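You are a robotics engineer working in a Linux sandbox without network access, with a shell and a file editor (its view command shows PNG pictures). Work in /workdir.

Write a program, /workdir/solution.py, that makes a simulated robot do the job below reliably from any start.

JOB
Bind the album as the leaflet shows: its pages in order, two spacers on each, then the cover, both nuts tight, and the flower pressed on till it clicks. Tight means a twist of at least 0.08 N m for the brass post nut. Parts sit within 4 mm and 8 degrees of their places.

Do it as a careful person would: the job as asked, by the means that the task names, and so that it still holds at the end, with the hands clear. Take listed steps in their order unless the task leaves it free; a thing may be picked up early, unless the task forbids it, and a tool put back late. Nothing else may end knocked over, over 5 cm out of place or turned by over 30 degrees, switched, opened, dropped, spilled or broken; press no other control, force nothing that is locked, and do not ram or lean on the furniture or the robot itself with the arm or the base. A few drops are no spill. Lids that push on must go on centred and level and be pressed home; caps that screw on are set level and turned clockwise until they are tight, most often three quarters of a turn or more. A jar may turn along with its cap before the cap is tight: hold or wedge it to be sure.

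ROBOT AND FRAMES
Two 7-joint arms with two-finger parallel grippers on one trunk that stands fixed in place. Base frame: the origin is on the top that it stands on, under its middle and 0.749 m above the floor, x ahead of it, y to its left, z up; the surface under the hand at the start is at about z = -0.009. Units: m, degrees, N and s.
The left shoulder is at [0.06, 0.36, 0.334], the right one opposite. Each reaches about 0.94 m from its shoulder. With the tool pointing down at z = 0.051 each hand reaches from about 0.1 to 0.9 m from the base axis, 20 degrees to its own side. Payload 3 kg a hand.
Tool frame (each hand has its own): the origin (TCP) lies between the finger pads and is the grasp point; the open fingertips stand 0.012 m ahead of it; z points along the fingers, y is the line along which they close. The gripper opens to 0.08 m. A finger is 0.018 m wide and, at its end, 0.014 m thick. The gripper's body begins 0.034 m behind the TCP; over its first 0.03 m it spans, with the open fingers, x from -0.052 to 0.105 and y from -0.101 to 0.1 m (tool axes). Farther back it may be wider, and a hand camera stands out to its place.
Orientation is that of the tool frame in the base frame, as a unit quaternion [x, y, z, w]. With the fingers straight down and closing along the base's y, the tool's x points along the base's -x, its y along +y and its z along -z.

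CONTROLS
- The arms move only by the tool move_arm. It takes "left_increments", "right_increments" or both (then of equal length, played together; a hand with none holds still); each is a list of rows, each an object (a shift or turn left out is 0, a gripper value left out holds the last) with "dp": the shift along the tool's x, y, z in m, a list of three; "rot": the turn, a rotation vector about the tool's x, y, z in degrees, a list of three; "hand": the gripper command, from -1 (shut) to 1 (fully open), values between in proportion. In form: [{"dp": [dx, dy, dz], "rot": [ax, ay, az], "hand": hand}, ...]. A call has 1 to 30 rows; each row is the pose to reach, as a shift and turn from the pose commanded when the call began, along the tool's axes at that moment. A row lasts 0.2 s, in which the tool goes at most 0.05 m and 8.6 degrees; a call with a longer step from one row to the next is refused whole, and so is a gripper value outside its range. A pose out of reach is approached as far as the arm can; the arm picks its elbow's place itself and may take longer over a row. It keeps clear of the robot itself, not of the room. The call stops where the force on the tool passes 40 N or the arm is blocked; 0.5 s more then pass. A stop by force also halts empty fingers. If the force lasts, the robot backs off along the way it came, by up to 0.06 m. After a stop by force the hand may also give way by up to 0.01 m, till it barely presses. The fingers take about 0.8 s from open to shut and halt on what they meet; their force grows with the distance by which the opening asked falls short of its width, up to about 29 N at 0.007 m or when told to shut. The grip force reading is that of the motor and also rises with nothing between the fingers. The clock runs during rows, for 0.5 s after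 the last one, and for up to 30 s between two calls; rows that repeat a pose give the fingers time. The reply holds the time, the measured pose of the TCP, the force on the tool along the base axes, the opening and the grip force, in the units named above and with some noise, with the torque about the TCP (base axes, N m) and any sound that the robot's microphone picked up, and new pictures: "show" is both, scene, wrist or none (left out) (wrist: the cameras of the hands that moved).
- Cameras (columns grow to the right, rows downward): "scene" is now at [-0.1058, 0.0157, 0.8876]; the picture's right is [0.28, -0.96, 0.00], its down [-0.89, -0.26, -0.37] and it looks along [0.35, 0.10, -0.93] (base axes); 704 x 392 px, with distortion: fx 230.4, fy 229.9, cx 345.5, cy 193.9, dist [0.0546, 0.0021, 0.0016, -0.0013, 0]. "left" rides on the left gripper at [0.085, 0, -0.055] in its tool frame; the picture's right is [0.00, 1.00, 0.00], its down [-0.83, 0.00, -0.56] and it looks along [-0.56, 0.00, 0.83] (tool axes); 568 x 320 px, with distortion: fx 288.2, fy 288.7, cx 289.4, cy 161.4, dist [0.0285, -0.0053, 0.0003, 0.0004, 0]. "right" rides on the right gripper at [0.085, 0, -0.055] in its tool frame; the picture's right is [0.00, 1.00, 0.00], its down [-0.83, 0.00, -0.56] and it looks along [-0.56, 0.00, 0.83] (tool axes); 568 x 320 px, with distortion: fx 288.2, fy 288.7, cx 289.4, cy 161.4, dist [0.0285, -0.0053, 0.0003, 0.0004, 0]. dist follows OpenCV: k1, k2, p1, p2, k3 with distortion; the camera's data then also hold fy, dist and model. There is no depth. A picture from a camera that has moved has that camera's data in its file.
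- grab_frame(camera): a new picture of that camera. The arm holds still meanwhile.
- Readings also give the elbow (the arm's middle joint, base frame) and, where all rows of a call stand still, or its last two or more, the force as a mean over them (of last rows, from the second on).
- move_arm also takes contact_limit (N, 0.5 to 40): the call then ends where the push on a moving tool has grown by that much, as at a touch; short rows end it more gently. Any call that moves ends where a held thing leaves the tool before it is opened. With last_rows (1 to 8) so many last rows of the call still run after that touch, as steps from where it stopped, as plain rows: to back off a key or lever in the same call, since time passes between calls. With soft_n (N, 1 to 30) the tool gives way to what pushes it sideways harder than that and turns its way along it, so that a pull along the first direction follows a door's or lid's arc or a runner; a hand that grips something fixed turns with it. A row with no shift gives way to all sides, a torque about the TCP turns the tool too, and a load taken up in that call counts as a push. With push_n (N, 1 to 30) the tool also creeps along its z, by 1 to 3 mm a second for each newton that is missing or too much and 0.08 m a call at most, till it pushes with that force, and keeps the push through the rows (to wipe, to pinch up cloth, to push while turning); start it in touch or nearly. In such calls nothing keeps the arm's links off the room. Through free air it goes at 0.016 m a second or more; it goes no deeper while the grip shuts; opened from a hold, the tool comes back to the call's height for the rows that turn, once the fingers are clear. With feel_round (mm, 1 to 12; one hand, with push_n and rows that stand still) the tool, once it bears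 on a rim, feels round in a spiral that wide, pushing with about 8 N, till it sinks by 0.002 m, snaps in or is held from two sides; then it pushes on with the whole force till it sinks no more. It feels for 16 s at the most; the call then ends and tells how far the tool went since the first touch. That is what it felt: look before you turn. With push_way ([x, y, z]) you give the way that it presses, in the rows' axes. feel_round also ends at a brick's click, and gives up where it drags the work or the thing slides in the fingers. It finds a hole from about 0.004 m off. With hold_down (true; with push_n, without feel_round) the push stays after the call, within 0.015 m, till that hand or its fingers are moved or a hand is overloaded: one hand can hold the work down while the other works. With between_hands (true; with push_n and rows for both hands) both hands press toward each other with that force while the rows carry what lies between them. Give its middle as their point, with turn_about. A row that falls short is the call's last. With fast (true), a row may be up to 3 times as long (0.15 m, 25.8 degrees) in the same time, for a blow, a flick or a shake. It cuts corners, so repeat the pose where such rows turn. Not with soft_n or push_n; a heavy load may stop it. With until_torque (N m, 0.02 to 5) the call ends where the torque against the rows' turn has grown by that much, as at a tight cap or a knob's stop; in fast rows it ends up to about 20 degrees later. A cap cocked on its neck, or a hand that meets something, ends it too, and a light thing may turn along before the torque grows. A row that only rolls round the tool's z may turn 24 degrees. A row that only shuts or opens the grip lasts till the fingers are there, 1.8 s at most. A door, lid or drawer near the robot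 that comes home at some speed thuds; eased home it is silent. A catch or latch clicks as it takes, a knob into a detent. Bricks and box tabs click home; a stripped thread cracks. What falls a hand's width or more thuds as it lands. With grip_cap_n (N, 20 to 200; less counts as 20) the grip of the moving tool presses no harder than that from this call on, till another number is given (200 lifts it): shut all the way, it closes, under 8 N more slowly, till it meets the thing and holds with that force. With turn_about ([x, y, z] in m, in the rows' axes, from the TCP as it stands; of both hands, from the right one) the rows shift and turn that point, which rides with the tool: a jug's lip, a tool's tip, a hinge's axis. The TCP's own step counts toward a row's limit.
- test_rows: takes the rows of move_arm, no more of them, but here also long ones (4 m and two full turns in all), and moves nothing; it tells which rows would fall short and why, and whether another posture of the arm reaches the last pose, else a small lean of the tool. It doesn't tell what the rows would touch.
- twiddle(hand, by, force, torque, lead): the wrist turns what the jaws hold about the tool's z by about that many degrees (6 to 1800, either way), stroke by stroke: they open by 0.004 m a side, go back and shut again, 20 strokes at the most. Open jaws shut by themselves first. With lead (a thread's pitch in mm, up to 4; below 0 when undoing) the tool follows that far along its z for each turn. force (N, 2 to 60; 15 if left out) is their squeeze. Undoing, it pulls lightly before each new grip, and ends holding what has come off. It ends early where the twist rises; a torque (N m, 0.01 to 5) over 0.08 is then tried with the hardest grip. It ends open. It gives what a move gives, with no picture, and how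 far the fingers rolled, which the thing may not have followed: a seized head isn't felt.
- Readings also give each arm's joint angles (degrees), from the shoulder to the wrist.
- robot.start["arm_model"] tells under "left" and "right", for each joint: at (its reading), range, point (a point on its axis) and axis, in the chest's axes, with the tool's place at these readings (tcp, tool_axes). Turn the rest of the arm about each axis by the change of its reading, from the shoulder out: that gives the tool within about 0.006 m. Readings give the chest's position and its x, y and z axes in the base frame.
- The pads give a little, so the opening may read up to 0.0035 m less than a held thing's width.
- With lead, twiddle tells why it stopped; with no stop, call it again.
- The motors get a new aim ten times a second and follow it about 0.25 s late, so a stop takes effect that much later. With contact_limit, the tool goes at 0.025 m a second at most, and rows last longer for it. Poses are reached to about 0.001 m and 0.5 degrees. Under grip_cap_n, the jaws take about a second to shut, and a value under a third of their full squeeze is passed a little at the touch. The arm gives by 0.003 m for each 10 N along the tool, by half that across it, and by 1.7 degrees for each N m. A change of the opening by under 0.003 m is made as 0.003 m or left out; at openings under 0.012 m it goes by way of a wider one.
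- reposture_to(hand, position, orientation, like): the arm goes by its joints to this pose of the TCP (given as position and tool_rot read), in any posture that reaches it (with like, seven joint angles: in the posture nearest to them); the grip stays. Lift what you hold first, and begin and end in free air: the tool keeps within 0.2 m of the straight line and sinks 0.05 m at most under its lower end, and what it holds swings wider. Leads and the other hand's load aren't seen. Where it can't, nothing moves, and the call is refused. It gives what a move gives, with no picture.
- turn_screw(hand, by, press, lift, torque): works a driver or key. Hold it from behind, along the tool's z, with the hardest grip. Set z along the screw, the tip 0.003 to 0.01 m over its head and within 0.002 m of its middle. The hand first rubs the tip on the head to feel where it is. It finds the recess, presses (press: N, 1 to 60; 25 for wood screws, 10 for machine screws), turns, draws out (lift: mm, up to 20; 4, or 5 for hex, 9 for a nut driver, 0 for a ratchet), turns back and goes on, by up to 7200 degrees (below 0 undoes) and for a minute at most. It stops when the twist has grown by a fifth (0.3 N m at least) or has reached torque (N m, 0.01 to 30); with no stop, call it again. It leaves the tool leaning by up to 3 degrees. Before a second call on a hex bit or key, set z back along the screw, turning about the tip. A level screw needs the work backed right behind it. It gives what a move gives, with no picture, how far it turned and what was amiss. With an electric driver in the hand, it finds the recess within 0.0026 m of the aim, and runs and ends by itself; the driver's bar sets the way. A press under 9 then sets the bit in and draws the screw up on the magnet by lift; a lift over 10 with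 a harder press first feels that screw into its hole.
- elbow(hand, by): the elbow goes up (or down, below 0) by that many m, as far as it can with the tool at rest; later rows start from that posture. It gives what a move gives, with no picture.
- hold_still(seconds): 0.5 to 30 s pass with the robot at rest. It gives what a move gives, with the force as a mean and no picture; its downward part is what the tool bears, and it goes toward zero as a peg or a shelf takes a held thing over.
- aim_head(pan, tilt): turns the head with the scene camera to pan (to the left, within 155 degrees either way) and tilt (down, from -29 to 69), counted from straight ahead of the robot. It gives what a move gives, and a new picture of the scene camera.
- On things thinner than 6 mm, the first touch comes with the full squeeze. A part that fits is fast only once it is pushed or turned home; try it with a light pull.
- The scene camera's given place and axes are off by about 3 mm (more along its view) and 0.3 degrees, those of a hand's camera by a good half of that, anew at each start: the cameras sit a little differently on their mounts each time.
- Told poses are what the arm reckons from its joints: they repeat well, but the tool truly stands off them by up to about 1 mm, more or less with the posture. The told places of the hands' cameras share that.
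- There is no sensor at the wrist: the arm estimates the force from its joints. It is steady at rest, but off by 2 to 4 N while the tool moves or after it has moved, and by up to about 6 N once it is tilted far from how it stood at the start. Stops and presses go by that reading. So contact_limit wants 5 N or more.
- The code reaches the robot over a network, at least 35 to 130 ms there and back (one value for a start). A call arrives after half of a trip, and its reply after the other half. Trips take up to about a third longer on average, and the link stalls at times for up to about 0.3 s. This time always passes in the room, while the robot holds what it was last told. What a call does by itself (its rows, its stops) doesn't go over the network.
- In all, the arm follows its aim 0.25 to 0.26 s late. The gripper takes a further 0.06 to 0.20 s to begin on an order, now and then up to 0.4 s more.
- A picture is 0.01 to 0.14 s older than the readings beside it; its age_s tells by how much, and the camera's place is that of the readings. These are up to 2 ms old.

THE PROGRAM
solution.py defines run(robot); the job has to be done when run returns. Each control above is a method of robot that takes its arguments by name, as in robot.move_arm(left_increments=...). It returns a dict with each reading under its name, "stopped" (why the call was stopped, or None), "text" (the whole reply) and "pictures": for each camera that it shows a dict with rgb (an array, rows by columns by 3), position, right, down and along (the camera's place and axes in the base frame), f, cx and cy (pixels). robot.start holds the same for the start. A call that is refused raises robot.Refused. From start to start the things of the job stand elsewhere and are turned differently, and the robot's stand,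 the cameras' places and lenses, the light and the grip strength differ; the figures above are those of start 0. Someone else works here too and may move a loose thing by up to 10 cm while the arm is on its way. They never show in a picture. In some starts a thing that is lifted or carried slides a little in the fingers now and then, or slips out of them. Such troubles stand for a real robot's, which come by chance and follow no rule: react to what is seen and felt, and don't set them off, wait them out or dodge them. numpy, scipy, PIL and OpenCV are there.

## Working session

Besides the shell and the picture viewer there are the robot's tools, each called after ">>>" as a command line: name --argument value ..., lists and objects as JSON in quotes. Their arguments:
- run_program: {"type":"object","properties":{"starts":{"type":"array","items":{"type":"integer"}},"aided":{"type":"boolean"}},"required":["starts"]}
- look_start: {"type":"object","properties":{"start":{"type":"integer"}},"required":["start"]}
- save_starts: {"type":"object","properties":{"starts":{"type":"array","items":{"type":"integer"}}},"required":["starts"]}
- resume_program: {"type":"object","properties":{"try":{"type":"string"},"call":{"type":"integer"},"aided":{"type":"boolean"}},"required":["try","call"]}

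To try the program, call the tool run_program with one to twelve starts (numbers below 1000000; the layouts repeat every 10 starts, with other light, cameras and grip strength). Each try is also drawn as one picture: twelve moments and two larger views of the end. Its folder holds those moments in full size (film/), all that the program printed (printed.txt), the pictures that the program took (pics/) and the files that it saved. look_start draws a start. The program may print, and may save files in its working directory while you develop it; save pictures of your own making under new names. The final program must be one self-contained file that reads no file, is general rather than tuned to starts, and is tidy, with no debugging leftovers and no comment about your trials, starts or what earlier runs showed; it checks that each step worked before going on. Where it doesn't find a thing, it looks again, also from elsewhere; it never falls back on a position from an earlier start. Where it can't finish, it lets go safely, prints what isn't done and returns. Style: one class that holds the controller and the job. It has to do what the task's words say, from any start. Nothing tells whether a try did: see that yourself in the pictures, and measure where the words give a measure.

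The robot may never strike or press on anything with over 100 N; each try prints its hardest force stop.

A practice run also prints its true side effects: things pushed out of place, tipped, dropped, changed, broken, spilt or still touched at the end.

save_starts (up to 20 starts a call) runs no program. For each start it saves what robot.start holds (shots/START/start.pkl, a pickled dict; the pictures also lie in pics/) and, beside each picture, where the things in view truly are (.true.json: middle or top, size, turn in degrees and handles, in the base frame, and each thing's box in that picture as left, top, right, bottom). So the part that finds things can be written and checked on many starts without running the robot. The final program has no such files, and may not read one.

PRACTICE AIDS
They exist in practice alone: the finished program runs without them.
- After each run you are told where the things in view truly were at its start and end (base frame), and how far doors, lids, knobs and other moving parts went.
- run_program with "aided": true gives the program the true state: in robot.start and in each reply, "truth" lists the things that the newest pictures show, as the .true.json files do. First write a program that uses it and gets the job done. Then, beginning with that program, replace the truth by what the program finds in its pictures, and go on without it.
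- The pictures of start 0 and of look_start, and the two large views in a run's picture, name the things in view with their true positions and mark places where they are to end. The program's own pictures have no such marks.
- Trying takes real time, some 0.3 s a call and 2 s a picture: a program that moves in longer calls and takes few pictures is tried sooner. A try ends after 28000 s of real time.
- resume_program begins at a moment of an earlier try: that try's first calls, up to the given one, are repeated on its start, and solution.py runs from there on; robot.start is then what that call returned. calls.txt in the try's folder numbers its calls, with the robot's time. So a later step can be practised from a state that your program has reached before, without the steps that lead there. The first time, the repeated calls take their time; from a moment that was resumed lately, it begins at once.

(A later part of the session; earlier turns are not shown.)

>>> run_program --starts '[123,127,126,136,293,280,256,266,294,220,288,311]'

```text
start 123: the program ran to its end; ended at 1686 s after 938 calls; force stops 0; side effects: none; picture: runs/048_start123/film.png
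truly, at the start (base frame, m): pink album page middle [0.495, 0.648, 0.0], turned 13.0 degrees; yellow album page middle [0.239, 0.438, 0.0], turned 19.0 degrees; green album page middle [0.401, -0.19, 0.0], turned 13.0 degrees; brown spacer middle [0.259, -0.106, -0.001], turned -160.0 degrees; blue album page middle [0.303, 0.666, 0.0], turned 18.0 degrees; brown spacer middle [0.294, -0.13, -0.001], turned 29.0 degrees; orange album page middle [0.445, 0.448, 0.0], turned -93.0 degrees; brown spacer middle [0.438, 0.163, -0.001], turned -104.0 degrees; teal front cover middle [0.354, 0.063, 0.001], turned 61.0 degrees; brass post nut middle [0.209, -0.126, 0.001], turned 34.0 degrees; brass post nut middle [0.257, -0.171, 0.001], turned 96.0 degrees; white flower middle [0.149, -0.251, 0.0], turned -100.0 degrees; album leaflet middle [0.595, 0.229, 0.128], turned -94.0 degrees; teal back board middle [0.341, 0.248, 0.033], turned -96.0 degrees; brass corner cap middle [0.358, -0.315, 0.001], turned -96.0 degrees
truly, at the end (base frame, m): pink album page middle [0.342, 0.249, 0.009], turned -97.0 degrees; yellow album page middle [0.342, 0.249, 0.019], turned -96.0 degrees; green album page middle [0.343, 0.249, 0.029], turned -95.0 degrees; blue album page middle [0.343, 0.249, 0.039], turned -96.0 degrees; orange album page middle [0.343, 0.249, 0.05], turned -95.0 degrees; teal front cover middle [0.343, 0.249, 0.06], turned -95.0 degrees; brass post nut middle [0.322, 0.304, 0.065], turned -170.0 degrees; brass post nut middle [0.373, 0.298, 0.065], turned -179.0 degrees; white flower middle [0.32, 0.211, 0.063], turned 23.0 degrees; teal shadow case middle [0.232, -0.715, 0.025], turned -96.0 degrees; shadow box leaflet middle [0.475, -0.743, 0.128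], turned -96.0 degrees; white glazed frame middle [0.261, -0.459, 0.001], turned -95.0 degrees
solution.py:439: RuntimeWarning: All-NaN slice encountered
  return np.nanmedian(tones, 0) if np.isfinite(tones).any() else tones[0]
Trouble with the near nut: the nut has slid in the fingers
Trouble with the near nut: the nut has slid in the fingers
Trouble with the near nut: the nut has slid in the fingers
Trouble with the near nut: the nut has slid in the fingers
Trouble with the near nut: the nut has slid in the fingers
The album is bound.

start 127: the program ran to its end; ended at 1403 s after 779 calls; force stops 0; side effects: none; picture: runs/048_start127/film.png
truly, at the start (base frame, m): pink album page middle [0.447, 0.544, 0.005], turned -55.0 degrees; yellow album page middle [0.24, 0.325, 0.005], turned -170.0 degrees; green album page middle [0.412, -0.256, 0.005], turned -158.0 degrees; brown spacer middle [0.109, -0.064, 0.004], turned -154.0 degrees; brown spacer middle [0.088, -0.187, 0.004], turned 95.0 degrees; orange album page middle [0.185, 0.151, 0.005], turned 105.0 degrees; brown spacer middle [0.298, -0.234, 0.004], turned -7.0 degrees; teal front cover middle [0.371, -0.011, 0.005], turned -95.0 degrees; brass post nut middle [0.274, -0.039, 0.005], turned -18.0 degrees; brass post nut middle [0.255, -0.101, 0.005], turned -100.0 degrees; white flower middle [0.182, 0.047, 0.004], turned 36.0 degrees; album leaflet middle [0.591, 0.193, 0.132], turned -84.0 degrees; teal back board middle [0.326, 0.149, 0.037], turned -87.0 degrees
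truly, at the end (base frame, m): pink album page middle [0.326, 0.149, 0.014], turned -85.0 degrees; yellow album page middle [0.327, 0.15, 0.024], turned -86.0 degrees; green album page middle [0.325, 0.15, 0.034], turned -86.0 degrees; blue album page middle [0.327, 0.15, 0.044], turned -86.0 degrees; brown spacer middle [0.297, 0.2, 0.045], turned -35.0 degrees; orange album page middle [0.326, 0.15, 0.054], turned -86.0 degrees; brown spacer middle [0.297, 0.2, 0.035], turned 64.0 degrees; brown spacer middle [0.348, 0.203, 0.045], turned 19.0 degrees; teal front cover middle [0.326, 0.149, 0.065], turned -86.0 degrees; brass post nut middle [0.349, 0.203, 0.07], turned 58.0 degrees; brass post nut middle [0.297, 0.199, 0.07], turned 133.0 degrees; white flower middle [0.308, 0.108, 0.067], turned 154.0 degrees; white glazed frame middle [0.367, -0.562, 0.006], turned -86.0 degrees; teal shadow case middle [0.383, -0.819, 0.03], turned -87.0 degrees
Trouble with the blue page: the blue slipped out of the fingers
The album is bound.

start 126: the program ran to its end; ended at 1952 s after 1188 calls; force stops 0; side effects: none; picture: runs/048_start126/film.png
truly, at the start (base frame, m): pink album page middle [0.414, 0.601, -0.003], turned -153.0 degrees; green album page middle [0.421, -0.052, -0.003], turned 177.0 degrees; blue album page middle [0.277, 0.776, -0.003], turned -113.0 degrees; brown spacer middle [0.447, 0.43, -0.004], turned 45.0 degrees; teal front cover middle [0.429, 0.228, -0.003], turned -87.0 degrees; brass post nut middle [0.162, 0.004, -0.003], turned 67.0 degrees; brass post nut middle [0.561, 0.127, -0.003], turned 37.0 degrees; white flower middle [0.392, 0.094, -0.004], turned 15.0 degrees; album leaflet middle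 [0.601, 0.463, 0.125], turned -92.0 degrees; teal back board middle [0.366, 0.434, 0.029], turned -92.0 degrees; brass corner cap middle [0.432, -0.126, -0.003], turned -92.0 degrees; brass corner cap middle [0.377, -0.125, -0.003], turned -92.0 degrees
truly, at the end (base frame, m): pink album page middle [0.366, 0.434, 0.006], turned -92.0 degrees; yellow album page middle [0.366, 0.434, 0.016], turned -91.0 degrees; green album page middle [0.366, 0.434, 0.026], turned -91.0 degrees; blue album page middle [0.366, 0.434, 0.036], turned -91.0 degrees; orange album page middle [0.368, 0.434, 0.046], turned -90.0 degrees; teal front cover middle [0.369, 0.434, 0.057], turned -89.0 degrees; brass post nut middle [0.341, 0.487, 0.062], turned 20.0 degrees; brass post nut middle [0.393, 0.486, 0.062], turned -102.0 degrees; white flower middle [0.349, 0.394, 0.059], turned -32.0 degrees; long white divider middle [0.23, -0.783, 0.006], turned -92.0 degrees; short pink divider middle [0.264, -0.784, 0.006], turned -92.0 degrees; divider holder middle [0.281, -0.784, -0.003], turned -92.0 degrees; teal shadow case middle [0.341, -0.536, 0.022], turned -92.0 degrees
Trouble with the near spacer on the orange page: no spacer is within reach
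solution.py:439: RuntimeWarning: All-NaN slice encountered
  return np.nanmedian(tones, 0) if np.isfinite(tones).any() else tones[0]
Trouble with the near spacer on the orange page: no spacer is within reach
Trouble with the flower: it does not go on the stud
Trouble with the flower: it is not in its place
The album is bound.

start 136: the program ran to its end; ended at 1625 s after 942 calls; force stops 0; side effects: none; picture: runs/048_start136/film.png
truly, at the start (base frame, m): pink album page middle [0.414, 0.601, -0.004], turned -153.0 degrees; brown spacer middle [0.384, 0.331, -0.005], turned -46.0 degrees; brown spacer middle [0.344, 0.124, -0.005], turned -153.0 degrees; green album page middle [0.421, -0.052, -0.004], turned 177.0 degrees; brown spacer middle [0.345, 0.296, -0.005], turned 135.0 degrees; blue album page middle [0.277, 0.776, -0.004], turned -113.0 degrees; brown spacer middle [0.299, 0.093, -0.005], turned -163.0 degrees; brown spacer middle [0.447, 0.43, -0.005], turned 45.0 degrees; orange album page middle [0.207, 0.606, -0.004], turned 3.0 degrees; brown spacer middle [0.262, 0.199, -0.005], turned 20.0 degrees; teal front cover middle [0.429, 0.228, -0.003], turned -87.0 degrees; brass post nut middle [0.162, 0.004, -0.003], turned 67.0 degrees; brass post nut middle [0.561, 0.127, -0.003], turned 37.0 degrees; white flower middle [0.392, 0.094, -0.004], turned 15.0 degrees; teal back board middle [0.366, 0.434, 0.028], turned -92.0 degrees; album leaflet middle [0.601, 0.463, 0.124], turned -92.0 degrees
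truly, at the end (base frame, m): pink album page middle [0.367, 0.434, 0.005], turned -90.0 degrees; yellow album page middle [0.368, 0.434, 0.015], turned -89.0 degrees; green album page middle [0.368, 0.434, 0.025], turned -89.0 degrees; blue album page middle [0.368, 0.435, 0.035], turned -90.0 degrees; orange album page middle [0.368, 0.434, 0.045], turned -89.0 degrees; teal front cover middle [0.368, 0.435, 0.056], turned -90.0 degrees; brass post nut middle [0.341, 0.487, 0.061], turned 20.0 degrees; brass post nut middle [0.393, 0.486, 0.061], turned -107.0 degrees; white flower middle [0.348, 0.395, 0.058], turned -152.0 degrees; long white divider middle [0.23, -0.783, 0.005], turned -92.0 degrees; short pink divider middle [0.264, -0.784, 0.005], turned -92.0 degrees; divider holder middle [0.281, -0.784, -0.003], turned -92.0 degrees; teal shadow case middle [0.341, -0.536, 0.021], turned -92.0 degrees
solution.py:439: RuntimeWarning: All-NaN slice encountered
  return np.nanmedian(tones, 0) if np.isfinite(tones).any() else tones[0]
Trouble with the near spacer on the orange page: no spacer is within reach
Trouble with the near spacer on the orange page: no spacer is within reach
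The album is bound.

start 293: the program ran to its end; ended at 1596 s after 888 calls; force stops 0; side effects: none; picture: runs/048_start293/film.png
truly, at the start (base frame, m): pink album page middle [0.495, 0.648, 0.0], turned 13.0 degrees; brown spacer middle [0.381, 0.363, -0.002], turned -61.0 degrees; yellow album page middle [0.239, 0.439, 0.0], turned 19.0 degrees; green album page middle [0.401, -0.19, 0.0], turned 13.0 degrees; blue album page middle [0.303, 0.666, 0.0], turned 18.0 degrees; orange album page middle [0.445, 0.448, 0.0], turned -93.0 degrees; brown spacer middle [0.438, 0.163, -0.002], turned -104.0 degrees; teal front cover middle [0.354, 0.063, 0.0], turned 61.0 degrees; brass post nut middle [0.209, -0.126, 0.0], turned 34.0 degrees; brass post nut middle [0.257, -0.171, 0.0], turned 96.0 degrees; white flower middle [0.149, -0.251, -0.001], turned -100.0 degrees; album leaflet middle [0.595, 0.229, 0.127], turned -94.0 degrees; teal back board middle [0.341, 0.249, 0.032], turned -96.0 degrees
truly, at the end (base frame, m): pink album page middle [0.342, 0.248, 0.008], turned -96.0 degrees; yellow album page middle [0.343, 0.249, 0.018], turned -95.0 degrees; green album page middle [0.343, 0.249, 0.029], turned -95.0 degrees; blue album page middle [0.343, 0.249, 0.039], turned -95.0 degrees; orange album page middle [0.343, 0.249, 0.049], turned -95.0 degrees; teal front cover middle [0.344, 0.249, 0.059], turned -95.0 degrees; brass post nut middle [0.373, 0.298, 0.064], turned 122.0 degrees; brass post nut middle [0.322, 0.304, 0.064], turned 149.0 degrees; white flower middle [0.32, 0.211, 0.062], turned 25.0 degrees; teal shadow case middle [0.233, -0.715, 0.025], turned -96.0 degrees; shadow box leaflet middle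 [0.475, -0.743, 0.127], turned -96.0 degrees; white glazed frame middle [0.261, -0.459, 0.0], turned -95.0 degrees
solution.py:439: RuntimeWarning: All-NaN slice encountered
  return np.nanmedian(tones, 0) if np.isfinite(tones).any() else tones[0]
Trouble with the pink page: the pink is no longer where it was
The album is bound.

start 280: the program ran to its end; ended at 1878 s after 1155 calls; force stops 0; side effects: none; picture: runs/048_start280/film.png
truly, at the start (base frame, m): pink album page middle [0.278, 0.577, -0.003], turned 65.0 degrees; yellow album page middle [0.06, 0.2, -0.003], turned -101.0 degrees; green album page middle [0.327, -0.25, -0.003], turned -69.0 degrees; blue album page middle [0.045, 0.534, -0.003], turned -39.0 degrees; brown spacer middle [0.541, -0.112, -0.004], turned 91.0 degrees; orange album page middle [0.331, 0.295, -0.003], turned 100.0 degrees; brown spacer middle [0.202, -0.288, -0.004], turned 111.0 degrees; teal front cover middle [0.367, -0.029, -0.003], turned 85.0 degrees; brass post nut middle [0.225, -0.165, -0.003], turned 142.0 degrees; brass post nut middle [0.224, -0.049, -0.003], turned -3.0 degrees; white flower middle [0.246, 0.011, -0.004], turned 154.0 degrees; album leaflet middle [0.516, 0.221, 0.124], turned -82.0 degrees; teal back board middle [0.255, 0.134, 0.029], turned -84.0 degrees
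truly, at the end (base frame, m): pink album page middle [0.257, 0.134, 0.006], turned -83.0 degrees; yellow album page middle [0.257, 0.134, 0.016], turned -83.0 degrees; green album page middle [0.257, 0.135, 0.026], turned -83.0 degrees; blue album page middle [0.257, 0.135, 0.036], turned -83.0 degrees; orange album page middle [0.258, 0.135, 0.046], turned -82.0 degrees; teal front cover middle [0.257, 0.135, 0.057], turned -83.0 degrees; brass post nut middle [0.224, 0.183, 0.062], turned 144.0 degrees; brass post nut middle [0.276, 0.189, 0.062], turned -161.0 degrees; white flower middle [0.242, 0.093, 0.059], turned 96.0 degrees; white glazed frame middle [0.333, -0.574, -0.002], turned -83.0 degrees; teal shadow case middle [0.361, -0.83, 0.022], turned -84.0 degrees
solution.py:439: RuntimeWarning: All-NaN slice encountered
  return np.nanmedian(tones, 0) if np.isfinite(tones).any() else tones[0]
Trouble with the far spacer on the pink page: the spacer has slid in the fingers
Trouble with the far nut: the nut has slid in the fingers
Trouble with the flower: the flower has slid in the fingers
Trouble with the flower: the flower slipped out of the fingers
Trouble with the flower: it is not in its place
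Trouble with the flower: it has not clicked
Trouble with the flower: it is not in its place
The album is bound.

start 256: the program ran to its end; ended at 1927 s after 1093 calls; force stops 0; side effects: none; picture: runs/048_start256/film.png
truly, at the start (base frame, m): pink album page middle [0.414, 0.601, -0.004], turned -153.0 degrees; brown spacer middle [0.384, 0.331, -0.005], turned -46.0 degrees; green album page middle [0.421, -0.052, -0.004], turned 177.0 degrees; blue album page middle [0.277, 0.776, -0.004], turned -113.0 degrees; brown spacer middle [0.447, 0.43, -0.005], turned 45.0 degrees; teal front cover middle [0.429, 0.228, -0.004], turned -87.0 degrees; brass post nut middle [0.162, 0.004, -0.004], turned 67.0 degrees; brass post nut middle [0.561, 0.127, -0.004], turned 37.0 degrees; white flower middle [0.392, 0.094, -0.005], turned 15.0 degrees; album leaflet middle [0.601, 0.463, 0.124], turned -92.0 degrees; teal back board middle [0.366, 0.434, 0.028], turned -92.0 degrees; brass corner cap middle [0.432, -0.126, -0.004], turned -92.0 degrees; brass corner cap middle [0.377, -0.125, -0.004], turned -92.0 degrees; brass corner cap middle [0.322, -0.123, -0.004], turned -92.0 degrees; brass corner cap middle [0.267, -0.122, -0.004], turned -92.0 degrees
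truly, at the end (base frame, m): pink album page middle [0.366, 0.434, 0.005], turned -92.0 degrees; yellow album page middle [0.367, 0.434, 0.015], turned -92.0 degrees; green album page middle [0.367, 0.435, 0.025], turned -91.0 degrees; blue album page middle [0.367, 0.435, 0.035], turned -91.0 degrees; orange album page middle [0.367, 0.435, 0.045], turned -91.0 degrees; teal front cover middle [0.368, 0.435, 0.056], turned -90.0 degrees; brass post nut middle [0.342, 0.487, 0.061], turned 18.0 degrees; brass post nut middle [0.394, 0.486, 0.061], turned -106.0 degrees; white flower middle [0.348, 0.395, 0.058], turned 31.0 degrees; long white divider middle [0.23, -0.783, 0.005], turned -92.0 degrees; short pink divider middle [0.264, -0.784, 0.005], turned -92.0 degrees; divider holder middle [0.281, -0.784, -0.004], turned -92.0 degrees; teal shadow case middle [0.341, -0.536, 0.021], turned -92.0 degrees
solution.py:439: RuntimeWarning: All-NaN slice encountered
  return np.nanmedian(tones, 0) if np.isfinite(tones).any() else tones[0]
Trouble with the far spacer on the green page: the spacer slipped out of the fin
Trouble with the near spacer on the green page: the fingers did not get the spac
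Trouble with the near spacer on the orange page: no spacer is within reach
Trouble with the near spacer on the orange page: no spacer is within reach
The album is bound.

start 266: the program ran to its end; ended at 1712 s after 939 calls; force stops 1, the hardest at 40 N; side effects: none; picture: runs/048_start266/film.png
truly, at the start (base frame, m): pink album page middle [0.414, 0.601, -0.003], turned -153.0 degrees; brown spacer middle [0.384, 0.331, -0.004], turned -46.0 degrees; brown spacer middle [0.295, 0.293, -0.004], turned -97.0 degrees; brown spacer middle [0.344, 0.124, -0.004], turned -153.0 degrees; green album page middle [0.421, -0.052, -0.003], turned 177.0 degrees; brown spacer middle [0.345, 0.296, -0.004], turned 135.0 degrees; brown spacer middle [0.303, 0.527, -0.004], turned -56.0 degrees; blue album page middle [0.277, 0.776, -0.003], turned -113.0 degrees; brown spacer middle [0.299, 0.093, -0.004], turned -163.0 degrees; brown spacer middle [0.447, 0.43, -0.004], turned 45.0 degrees; orange album page middle [0.207, 0.606, -0.003], turned 3.0 degrees; brown spacer middle [0.231, 0.323, -0.004], turned -29.0 degrees; brown spacer middle [0.262, 0.199, -0.004], turned 20.0 degrees; teal front cover middle [0.429, 0.228, -0.002], turned -87.0 degrees; brass post nut middle [0.162, 0.004, -0.002], turned 67.0 degrees; brass post nut middle [0.561, 0.127, -0.002], turned 37.0 degrees
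truly, at the end (base frame, m): pink album page middle [0.366, 0.435, 0.006], turned -91.0 degrees; yellow album page middle [0.367, 0.434, 0.016], turned -91.0 degrees; green album page middle [0.366, 0.435, 0.026], turned -92.0 degrees; blue album page middle [0.366, 0.435, 0.036], turned -91.0 degrees; orange album page middle [0.366, 0.435, 0.046], turned -91.0 degrees; teal front cover middle [0.367, 0.435, 0.057], turned -91.0 degrees; brass post nut middle [0.342, 0.487, 0.062], turned 159.0 degrees; brass post nut middle [0.394, 0.486, 0.062], turned -104.0 degrees; white flower middle [0.346, 0.395, 0.059], turned 149.0 degrees; long white divider middle [0.23, -0.783, 0.006], turned -92.0 degrees; short pink divider middle [0.264, -0.784, 0.006], turned -92.0 degrees; divider holder middle [0.281, -0.784, -0.002], turned -92.0 degrees; teal shadow case middle [0.341, -0.536, 0.022], turned -92.0 degrees
solution.py:439: RuntimeWarning: All-NaN slice encountered
  return np.nanmedian(tones, 0) if np.isfinite(tones).any() else tones[0]
Trouble with the green page: the green slipped out of the fingers
Trouble with the near spacer on the orange page: no spacer is within reach
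Trouble with the near spacer on the orange page: no spacer is within reach
The album is bound.

start 294: the program ran to its end; ended at 1497 s after 837 calls; force stops 0; side effects: none; picture: runs/048_start294/film.png
truly, at the start (base frame, m): pink album page middle [0.521, 0.648, 0.003], turned -137.0 degrees; brown spacer middle [0.376, 0.374, 0.002], turned 11.0 degrees; yellow album page middle [0.201, 0.418, 0.003], turned -133.0 degrees; green album page middle [0.537, -0.149, 0.003], turned 161.0 degrees; orange album page middle [0.341, 0.494, 0.003], turned -88.0 degrees; teal front cover middle [0.392, 0.031, 0.004], turned -81.0 degrees; brass post nut middle [0.136, -0.179, 0.004], turned 79.0 degrees; brass post nut middle [0.184, 0.302, 0.004], turned 5.0 degrees; white flower middle [0.34, -0.249, 0.003], turned 49.0 degrees; album leaflet middle [0.612, 0.297, 0.131], turned -87.0 degrees; teal back board middle [0.351, 0.243, 0.035], turned -90.0 degrees
truly, at the end (base frame, m): pink album page middle [0.352, 0.243, 0.012], turned -89.0 degrees; yellow album page middle [0.353, 0.243, 0.022], turned -88.0 degrees; green album page middle [0.353, 0.243, 0.032], turned -89.0 degrees; blue album page middle [0.353, 0.243, 0.042], turned -88.0 degrees; orange album page middle [0.353, 0.243, 0.052], turned -88.0 degrees; teal front cover middle [0.353, 0.243, 0.063], turned -88.0 degrees; brass post nut middle [0.377, 0.295, 0.068], turned 100.0 degrees; brass post nut middle [0.325, 0.295, 0.068], turned 39.0 degrees; white flower middle [0.334, 0.202, 0.065], turned 29.0 degrees; teal shadow case middle [0.353, -0.727, 0.028], turned -90.0 degrees; white glazed frame middle [0.353, -0.469, 0.004], turned -89.0 degrees
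Trouble with the green page: the green is no longer where it was
solution.py:439: RuntimeWarning: All-NaN slice encountered
  return np.nanmedian(tones, 0) if np.isfinite(tones).any() else tones[0]
The album is bound.

start 220: the program ran to its end; ended at 1758 s after 991 calls; force stops 1, the hardest at 40 N; side effects: none; picture: runs/048_start220/film.png
truly, at the start (base frame, m): pink album page middle [0.278, 0.577, -0.001], turned 65.0 degrees; yellow album page middle [0.06, 0.2, -0.001], turned -101.0 degrees; green album page middle [0.327, -0.25, -0.001], turned -69.0 degrees; blue album page middle [0.045, 0.534, -0.001], turned -39.0 degrees; orange album page middle [0.331, 0.295, -0.001], turned 100.0 degrees; brown spacer middle [0.202, -0.288, -0.002], turned 111.0 degrees; teal front cover middle [0.367, -0.029, -0.001], turned 85.0 degrees; brass post nut middle [0.225, -0.165, -0.001], turned 142.0 degrees; brass post nut middle [0.224, -0.049, -0.001], turned -3.0 degrees; white flower middle [0.246, 0.011, -0.002], turned 154.0 degrees; album leaflet middle [0.516, 0.221, 0.126], turned -82.0 degrees
truly, at the end (base frame, m): pink album page middle [0.257, 0.135, 0.008], turned -83.0 degrees; yellow album page middle [0.256, 0.134, 0.018], turned -84.0 degrees; green album page middle [0.255, 0.134, 0.028], turned -84.0 degrees; blue album page middle [0.256, 0.134, 0.038], turned -84.0 degrees; orange album page middle [0.256, 0.134, 0.048], turned -84.0 degrees; teal front cover middle [0.257, 0.134, 0.059], turned -83.0 degrees; brass post nut middle [0.224, 0.183, 0.064], turned 178.0 degrees; brass post nut middle [0.276, 0.189, 0.064], turned 30.0 degrees; white flower middle [0.242, 0.092, 0.061], turned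 38.0 degrees; white glazed frame middle [0.333, -0.574, 0.0], turned -83.0 degrees; teal shadow case middle [0.361, -0.83, 0.024], turned -84.0 degrees
solution.py:439: RuntimeWarning: All-NaN slice encountered
  return np.nanmedian(tones, 0) if np.isfinite(tones).any() else tones[0]
Trouble with the far spacer on the pink page: the spacer has slid in the fingers
Trouble with the yellow page: the yellow slipped out of the fingers
Trouble with the yellow page: the yellow slipped out of the fingers
Trouble with the orange page: the orange slipped out of the fingers
The album is bound.

start 288: the program ran to its end; ended at 1418 s after 824 calls; force stops 0; side effects: none; picture: runs/048_start288/film.png
truly, at the start (base frame, m): pink album page middle [0.482, 0.176, 0.003], turned 55.0 degrees; brown spacer middle [0.32, -0.032, 0.002], turned 70.0 degrees; yellow album page middle [0.072, -0.156, 0.003], turned 3.0 degrees; brown spacer middle [0.482, -0.16, 0.002], turned -119.0 degrees; green album page middle [0.383, -0.48, 0.003], turned 155.0 degrees; blue album page middle [0.259, 0.082, 0.003], turned 1.0 degrees; brown spacer middle [0.242, -0.38, 0.002], turned 147.0 degrees; orange album page middle [0.279, 0.288, 0.003], turned 153.0 degrees; brown spacer middle [0.49, -0.209, 0.002], turned 86.0 degrees; teal front cover middle [0.36, -0.328, 0.003], turned -9.0 degrees; white flower middle [0.393, -0.624, 0.002], turned -59.0 degrees; album leaflet middle [0.615, -0.165, 0.13], turned -88.0 degrees; teal back board middle [0.342, -0.152, 0.035], turned -88.0 degrees
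truly, at the end (base frame, m): pink album page middle [0.343, -0.153, 0.012], turned -88.0 degrees; yellow album page middle [0.344, -0.153, 0.022], turned -87.0 degrees; green album page middle [0.344, -0.153, 0.032], turned -87.0 degrees; blue album page middle [0.344, -0.152, 0.042], turned -87.0 degrees; orange album page middle [0.345, -0.152, 0.052], turned -87.0 degrees; teal front cover middle [0.344, -0.152, 0.063], turned -87.0 degrees; brass post nut middle [0.367, -0.099, 0.068], turned -55.0 degrees; brass post nut middle [0.315, -0.101, 0.068], turned -28.0 degrees; white flower middle [0.326, -0.193, 0.065], turned -147.0 degrees; ink caddy leaflet middle [0.417, 0.821, 0.13], turned -88.0 degrees; brass corner cap middle [0.277, -0.713, 0.003], turned -88.0 degrees; brass corner cap middle [0.332, -0.711, 0.003], turned -88.0 degrees; brass corner cap middle [0.387, -0.709, 0.003], turned -88.0 degrees; brass corner cap middle [0.442, -0.707, 0.003], turned -88.0 degrees; white glazed frame middle [0.367, -0.864, 0.004], turned -87.0 degrees
The album is bound.

start 311: the program ran to its end; ended at 1452 s after 834 calls; force stops 0; side effects: none; picture: runs/048_start311/film.png
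truly, at the start (base frame, m): pink album page middle [0.557, 0.224, -0.004], turned 154.0 degrees; yellow album page middle [0.369, 0.123, -0.004], turned -73.0 degrees; green album page middle [0.463, -0.444, -0.004], turned 105.0 degrees; brown spacer middle [0.445, -0.11, -0.005], turned 9.0 degrees; brown spacer middle [0.493, -0.331, -0.005], turned -4.0 degrees; blue album page middle [0.283, 0.328, -0.004], turned -62.0 degrees; orange album page middle [0.2, -0.021, -0.004], turned -2.0 degrees; teal front cover middle [0.37, -0.267, -0.003], turned -116.0 degrees; brass post nut middle [0.242, -0.31, -0.003], turned 106.0 degrees; brass post nut middle [0.165, -0.1, -0.003], turned -136.0 degrees; white flower middle [0.272, -0.464, -0.004], turned -106.0 degrees; album leaflet middle [0.582, -0.095, 0.124], turned -97.0 degrees; brass corner cap middle [0.385, -0.628, -0.003], turned -94.0 degrees; teal back board middle [0.343, -0.066, 0.028], turned -94.0 degrees
truly, at the end (base frame, m): pink album page middle [0.344, -0.066, 0.005], turned -93.0 degrees; yellow album page middle [0.343, -0.066, 0.015], turned -94.0 degrees; green album page middle [0.343, -0.066, 0.025], turned -94.0 degrees; blue album page middle [0.342, -0.066, 0.035], turned -94.0 degrees; orange album page middle [0.343, -0.066, 0.045], turned -94.0 degrees; brown spacer middle [0.373, -0.016, 0.036], turned -48.0 degrees; teal front cover middle [0.343, -0.067, 0.056], turned -94.0 degrees; brass post nut middle [0.32, -0.013, 0.061], turned -22.0 degrees; brass post nut middle [0.372, -0.016, 0.061], turned -99.0 degrees; white flower middle [0.32, -0.106, 0.058], turned 146.0 degrees; brass corner cap middle [0.275, -0.621, -0.003], turned -94.0 degrees; brass corner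 cap middle [0.33, -0.625, -0.003], turned -94.0 degrees; white glazed frame middle [0.295, -0.777, -0.003], turned -93.0 degrees; brass corner cap middle [0.385, -0.628, -0.003], turned -94.0 degrees
solution.py:439: RuntimeWarning: All-NaN slice encountered
  return np.nanmedian(tones, 0) if np.isfinite(tones).any() else tones[0]
The album is bound.
```

```bash
cd /workdir && cat mk.sh && wc -l src/*.py && grep -n "np.nan,) \*" src/*.py && awk 'length > 120 {print FILENAME": "FNR": "length}' src/*.py | head -50
```

```text
#!/bin/bash
# mk.sh final | dev [extra files]
cd /workdir; cat src/[a-f]_*.py > solution.py
if [ "$1" = dev ]; then shift; cat dev/wrap.py "$@" >> solution.py; fi
python -c "import ast;ast.parse(open('solution.py').read())"; wc -l solution.py
   13 src/a_head.py
  165 src/b_kit.py
  389 src/c_vis.py
  145 src/d_arm.py
   45 src/e_hold.py
  841 src/f_job.py
 1598 total
src/c_vis.py:103:    return cv2.remap(image, project(view, points), None, cv2.INTER_LINEAR, borderValue=(np.nan,) * 4)
src/c_vis.py:124:        cv2.fillConvexPoly(view.tones, cv2.convexHull(project(view, corners).round().astype(int)), (np.nan,) * 3)
src/c_vis.py: 255: 121
src/c_vis.py: 302: 122
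src/d_arm.py: 120: 121
src/d_arm.py: 142: 121
src/f_job.py: 9: 121
src/f_job.py: 463: 124
src/f_job.py: 612: 123
src/f_job.py: 720: 129
```

```bash
cd /workdir && cat src/a_head.py src/b_kit.py
```

```text
"""Binds the post album: five pages with two spacers on each, the cover, two nuts and the flower.

Lengths are in metres and angles in degrees. The pose of a thing is (x, y, z, yaw, pitch, roll) of
the middle of its underside in the base frame.
"""
import heapq
import itertools
from types import SimpleNamespace

import cv2
import numpy as np
from scipy.spatial.transform import Rotation

# ---------------------------------------------------------------------------- the album kit

PAGES = ('pink', 'yellow', 'green', 'blue', 'orange')  # in the leaflet's order
SHEETS = PAGES + ('cover',)
SMALL_PARTS = ('spacer', 'nut', 'flower')
SIZE = {**{page: (0.126, 0.086, 0.0022) for page in PAGES},
        'cover': (0.13, 0.09, 0.003), 'board': (0.13, 0.09, 0.003),
        'spacer': (0.016, 0.016, 0.008), 'nut': (0.022, 0.022, 0.011), 'flower': (0.0276, 0.0276, 0.009)}
# A dropped part may land on its edge, with its axis along x, or upside down. It then is a kind of its own.
EDGEWISE, UPTURNED = tuple(f'edgewise {part}' for part in SMALL_PARTS), ('upturned nut', 'upturned flower')
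SIZE.update({f'{lie} {part}': SIZE[part][::order] for part in SMALL_PARTS
             for lie, order in (('edgewise', -1), ('upturned', 1))})
ROUND = SMALL_PARTS + UPTURNED
LAYER = SIZE['pink'][2] + SIZE['spacer'][2]

# Places on a sheet or the board, from its middle; rectangles are (x0, x1, y0, y1).
HOLES = np.array([(-0.052, 0.026, 0), (-0.052, -0.026, 0)])
STUD = np.array([0.041, -0.021, 0])
PHOTO = (-0.032, 0.027, -0.0091, 0.0357)
CAPTION = (-0.029, 0.023, -0.035, -0.0165)
CHIP = (0.033, 0.055, -0.011, 0.011)
LABEL = (-0.008, 0.044, 0.011, 0.029)
HANDLE_HEIGHT = 0.008  # of a page's wooden chip and of the cover's label
HOLE_RADIUS, PIN_RADIUS, PETAL_RADIUS, HEART_RADIUS = 0.00325, 0.0024, 0.0047, 0.0042
CHAMFER = 0.001  # at the tips of the posts and the stud
STUD_HEIGHT = 0.004
BOARD_FACE, POST_TOP = 0.009, 0.0695  # above the table
COVER_FACE = BOARD_FACE + len(PAGES) * LAYER + SIZE['cover'][2]
JIG = (0.154, 0.134, 0.016)
JIG_RAILS = [rail for side in (-1, 1) for rail in (((0, side * 0.0565, 0), (JIG[0], 0.021, JIG[2])),
                                                   ((side * 0.0715, 0, 0), (0.011, JIG[1], JIG[2])))]
LEAFLET = (0.42, 0.193, 0.265)
LEAFLET_RUN = 0.153  # how far the top of its face stands behind the foot

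WOOD = np.array([1.1667, 1.0367, 0.7967], np.float32)  # the table's red, green and blue
# Redness and yellowness, counted from those of the wood.
COLOURS = {'pink': (0.38, -0.32), 'yellow': (0.12, 0.66), 'green': (-0.72, 0.5), 'blue': (-0.45, -0.87),
           'orange': (0.62, 0.33), 'cover': (-0.8, -0.21), 'board': (-0.83, -0.21)}
GLARE, WHITE = 5.2, 5.5  # the log brightness from which things lose their colour, and at which it is gone


def part_of(kind):
    return kind.split()[-1]


def binding_steps():
    """The leaflet's steps: a name, the kind of part, and its place counted from the table under the board."""
    height = BOARD_FACE
    for page in PAGES:
        yield f'the {page} page', page, up(height)
        for hole, post in zip(HOLES, ('far', 'near')):
            yield f'the {post} spacer on the {page} page', 'spacer', hole + up(height + SIZE[page][2])
        height += LAYER
    yield 'the cover', 'cover', up(height)
    for hole, post in zip(HOLES, ('far', 'near')):
        yield f'the {post} nut', 'nut', hole + up(COVER_FACE)
    yield 'the flower', 'flower', STUD + up(COVER_FACE)


# ---------------------------------------------------------------------------- geometry

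def rot_z(angle):
    c, s = np.cos(np.radians(angle)), np.sin(np.radians(angle))
    o = np.zeros_like(c)
    return np.stack([c, -s, o, s, c, o, o, o, o + 1], -1).reshape(np.shape(c) + (3, 3))


def rot_y(angle):
    c, s = np.cos(np.radians(angle)), np.sin(np.radians(angle))
    o = np.zeros_like(c)
    return np.stack([c, o, s, o, o + 1, o, -s, o, c], -1).reshape(np.shape(c) + (3, 3))


def wrap(angle, period=360):
    return (angle + period / 2) % period - period / 2


def heading(vector):
    return np.degrees(np.arctan2(vector[1], vector[0]))


def length(vectors):
    return np.linalg.norm(vectors, axis=-1)


def up(height):
    return np.array([0, 0, height], float)


def level(point, yaw=0.0):
    return np.r_[point, yaw, 0.0, 0.0]


def raised(pose, height):
    return pose + level(up(height))


def turned(pose, angle):
    return pose + level(up(0), angle)


def axes_of(pose):
    return Rotation.from_euler('ZYX', pose[..., 3:], degrees=True).as_matrix()


def on(pose, points):
    """Where points of a thing are when it has this pose."""
    return pose[:3] + np.asarray(points) @ axes_of(pose).T


def shifted(pose, point):
    """The pose of a point of a thing."""
    return np.r_[on(pose, point), pose[3:]]


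def block(pose, size, rounding=0.0):
    """A solid that stands on the pose: a box, or with rounding an upright cylinder."""
    half = np.array(size, float) / 2
    return on(pose, up(half[2])), axes_of(pose), half - (rounding, rounding, 0), rounding


def distance_to(blocks, points):
    """From each point to the nearest of the solids; 0 inside of one."""
    nearest = np.full(np.shape(points)[:-1], np.inf)
    for middle, axes, half, rounding in blocks:
        out = np.maximum(np.abs((points - middle) @ axes) - half, 0)
        nearest = np.minimum(nearest, np.hypot(np.maximum(length(out[..., :2]) - rounding, 0), out[..., 2]))
    return nearest


def blocks_of(kind, pose):
    if kind not in SHEETS:
        return [block(pose, SIZE[kind], SIZE[kind][0] / 2)]
    size = (0.052, 0.018, HANDLE_HEIGHT) if kind == 'cover' else (0.027, 0.027, HANDLE_HEIGHT)
    return [block(pose, SIZE[kind]), block(shifted(pose, handle_of(kind)), size)]


def handle_of(kind):
    """The foot of what the fingers take, in the thing's own frame."""
    if kind not in SHEETS:
        return np.zeros(3)
    x0, x1, y0, y1 = LABEL if kind == 'cover' else CHIP
    return np.array([(x0 + x1) / 2, (y0 + y1) / 2, SIZE[kind][2]])


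def underside(kind):
    """Points spread over the underside of a thing."""
    long, wide, _ = SIZE[kind]
    return np.array(list(itertools.product(np.linspace(-long / 2, long / 2, 2 + int(long / 0.02)),
                                           np.linspace(-wide / 2, wide / 2, 2 + int(wide / 0.02)), [0])))


def surroundings(board, leaflet):
    """Solids for the leaflet, for all that is behind it and for the workplaces to either side."""
    wide, deep, high = LEAFLET
    slope = np.degrees(np.arctan2(LEAFLET_RUN, high))
    face = shifted(leaflet, (0, -deep / 2 - 0.002, 0)) + (0, 0, 0, 90, slope, 0)
    solids = [block(shifted(face, (deep / 2, 0, 0)), (deep, wide, np.hypot(high, LEAFLET_RUN))),
              block(shifted(leaflet, (0, deep / 2 + 0.12, 0)), (3, 0.2, 1.2))]
    for side in (-1, 1):
        solids += [block(shifted(board, (side * 1.13, 0, 0)), (1, 2, 0.07)),
                   block(shifted(board, (side * 1.2, 0.48, 0)), (1, 1, 0.28))]
    return solids
```

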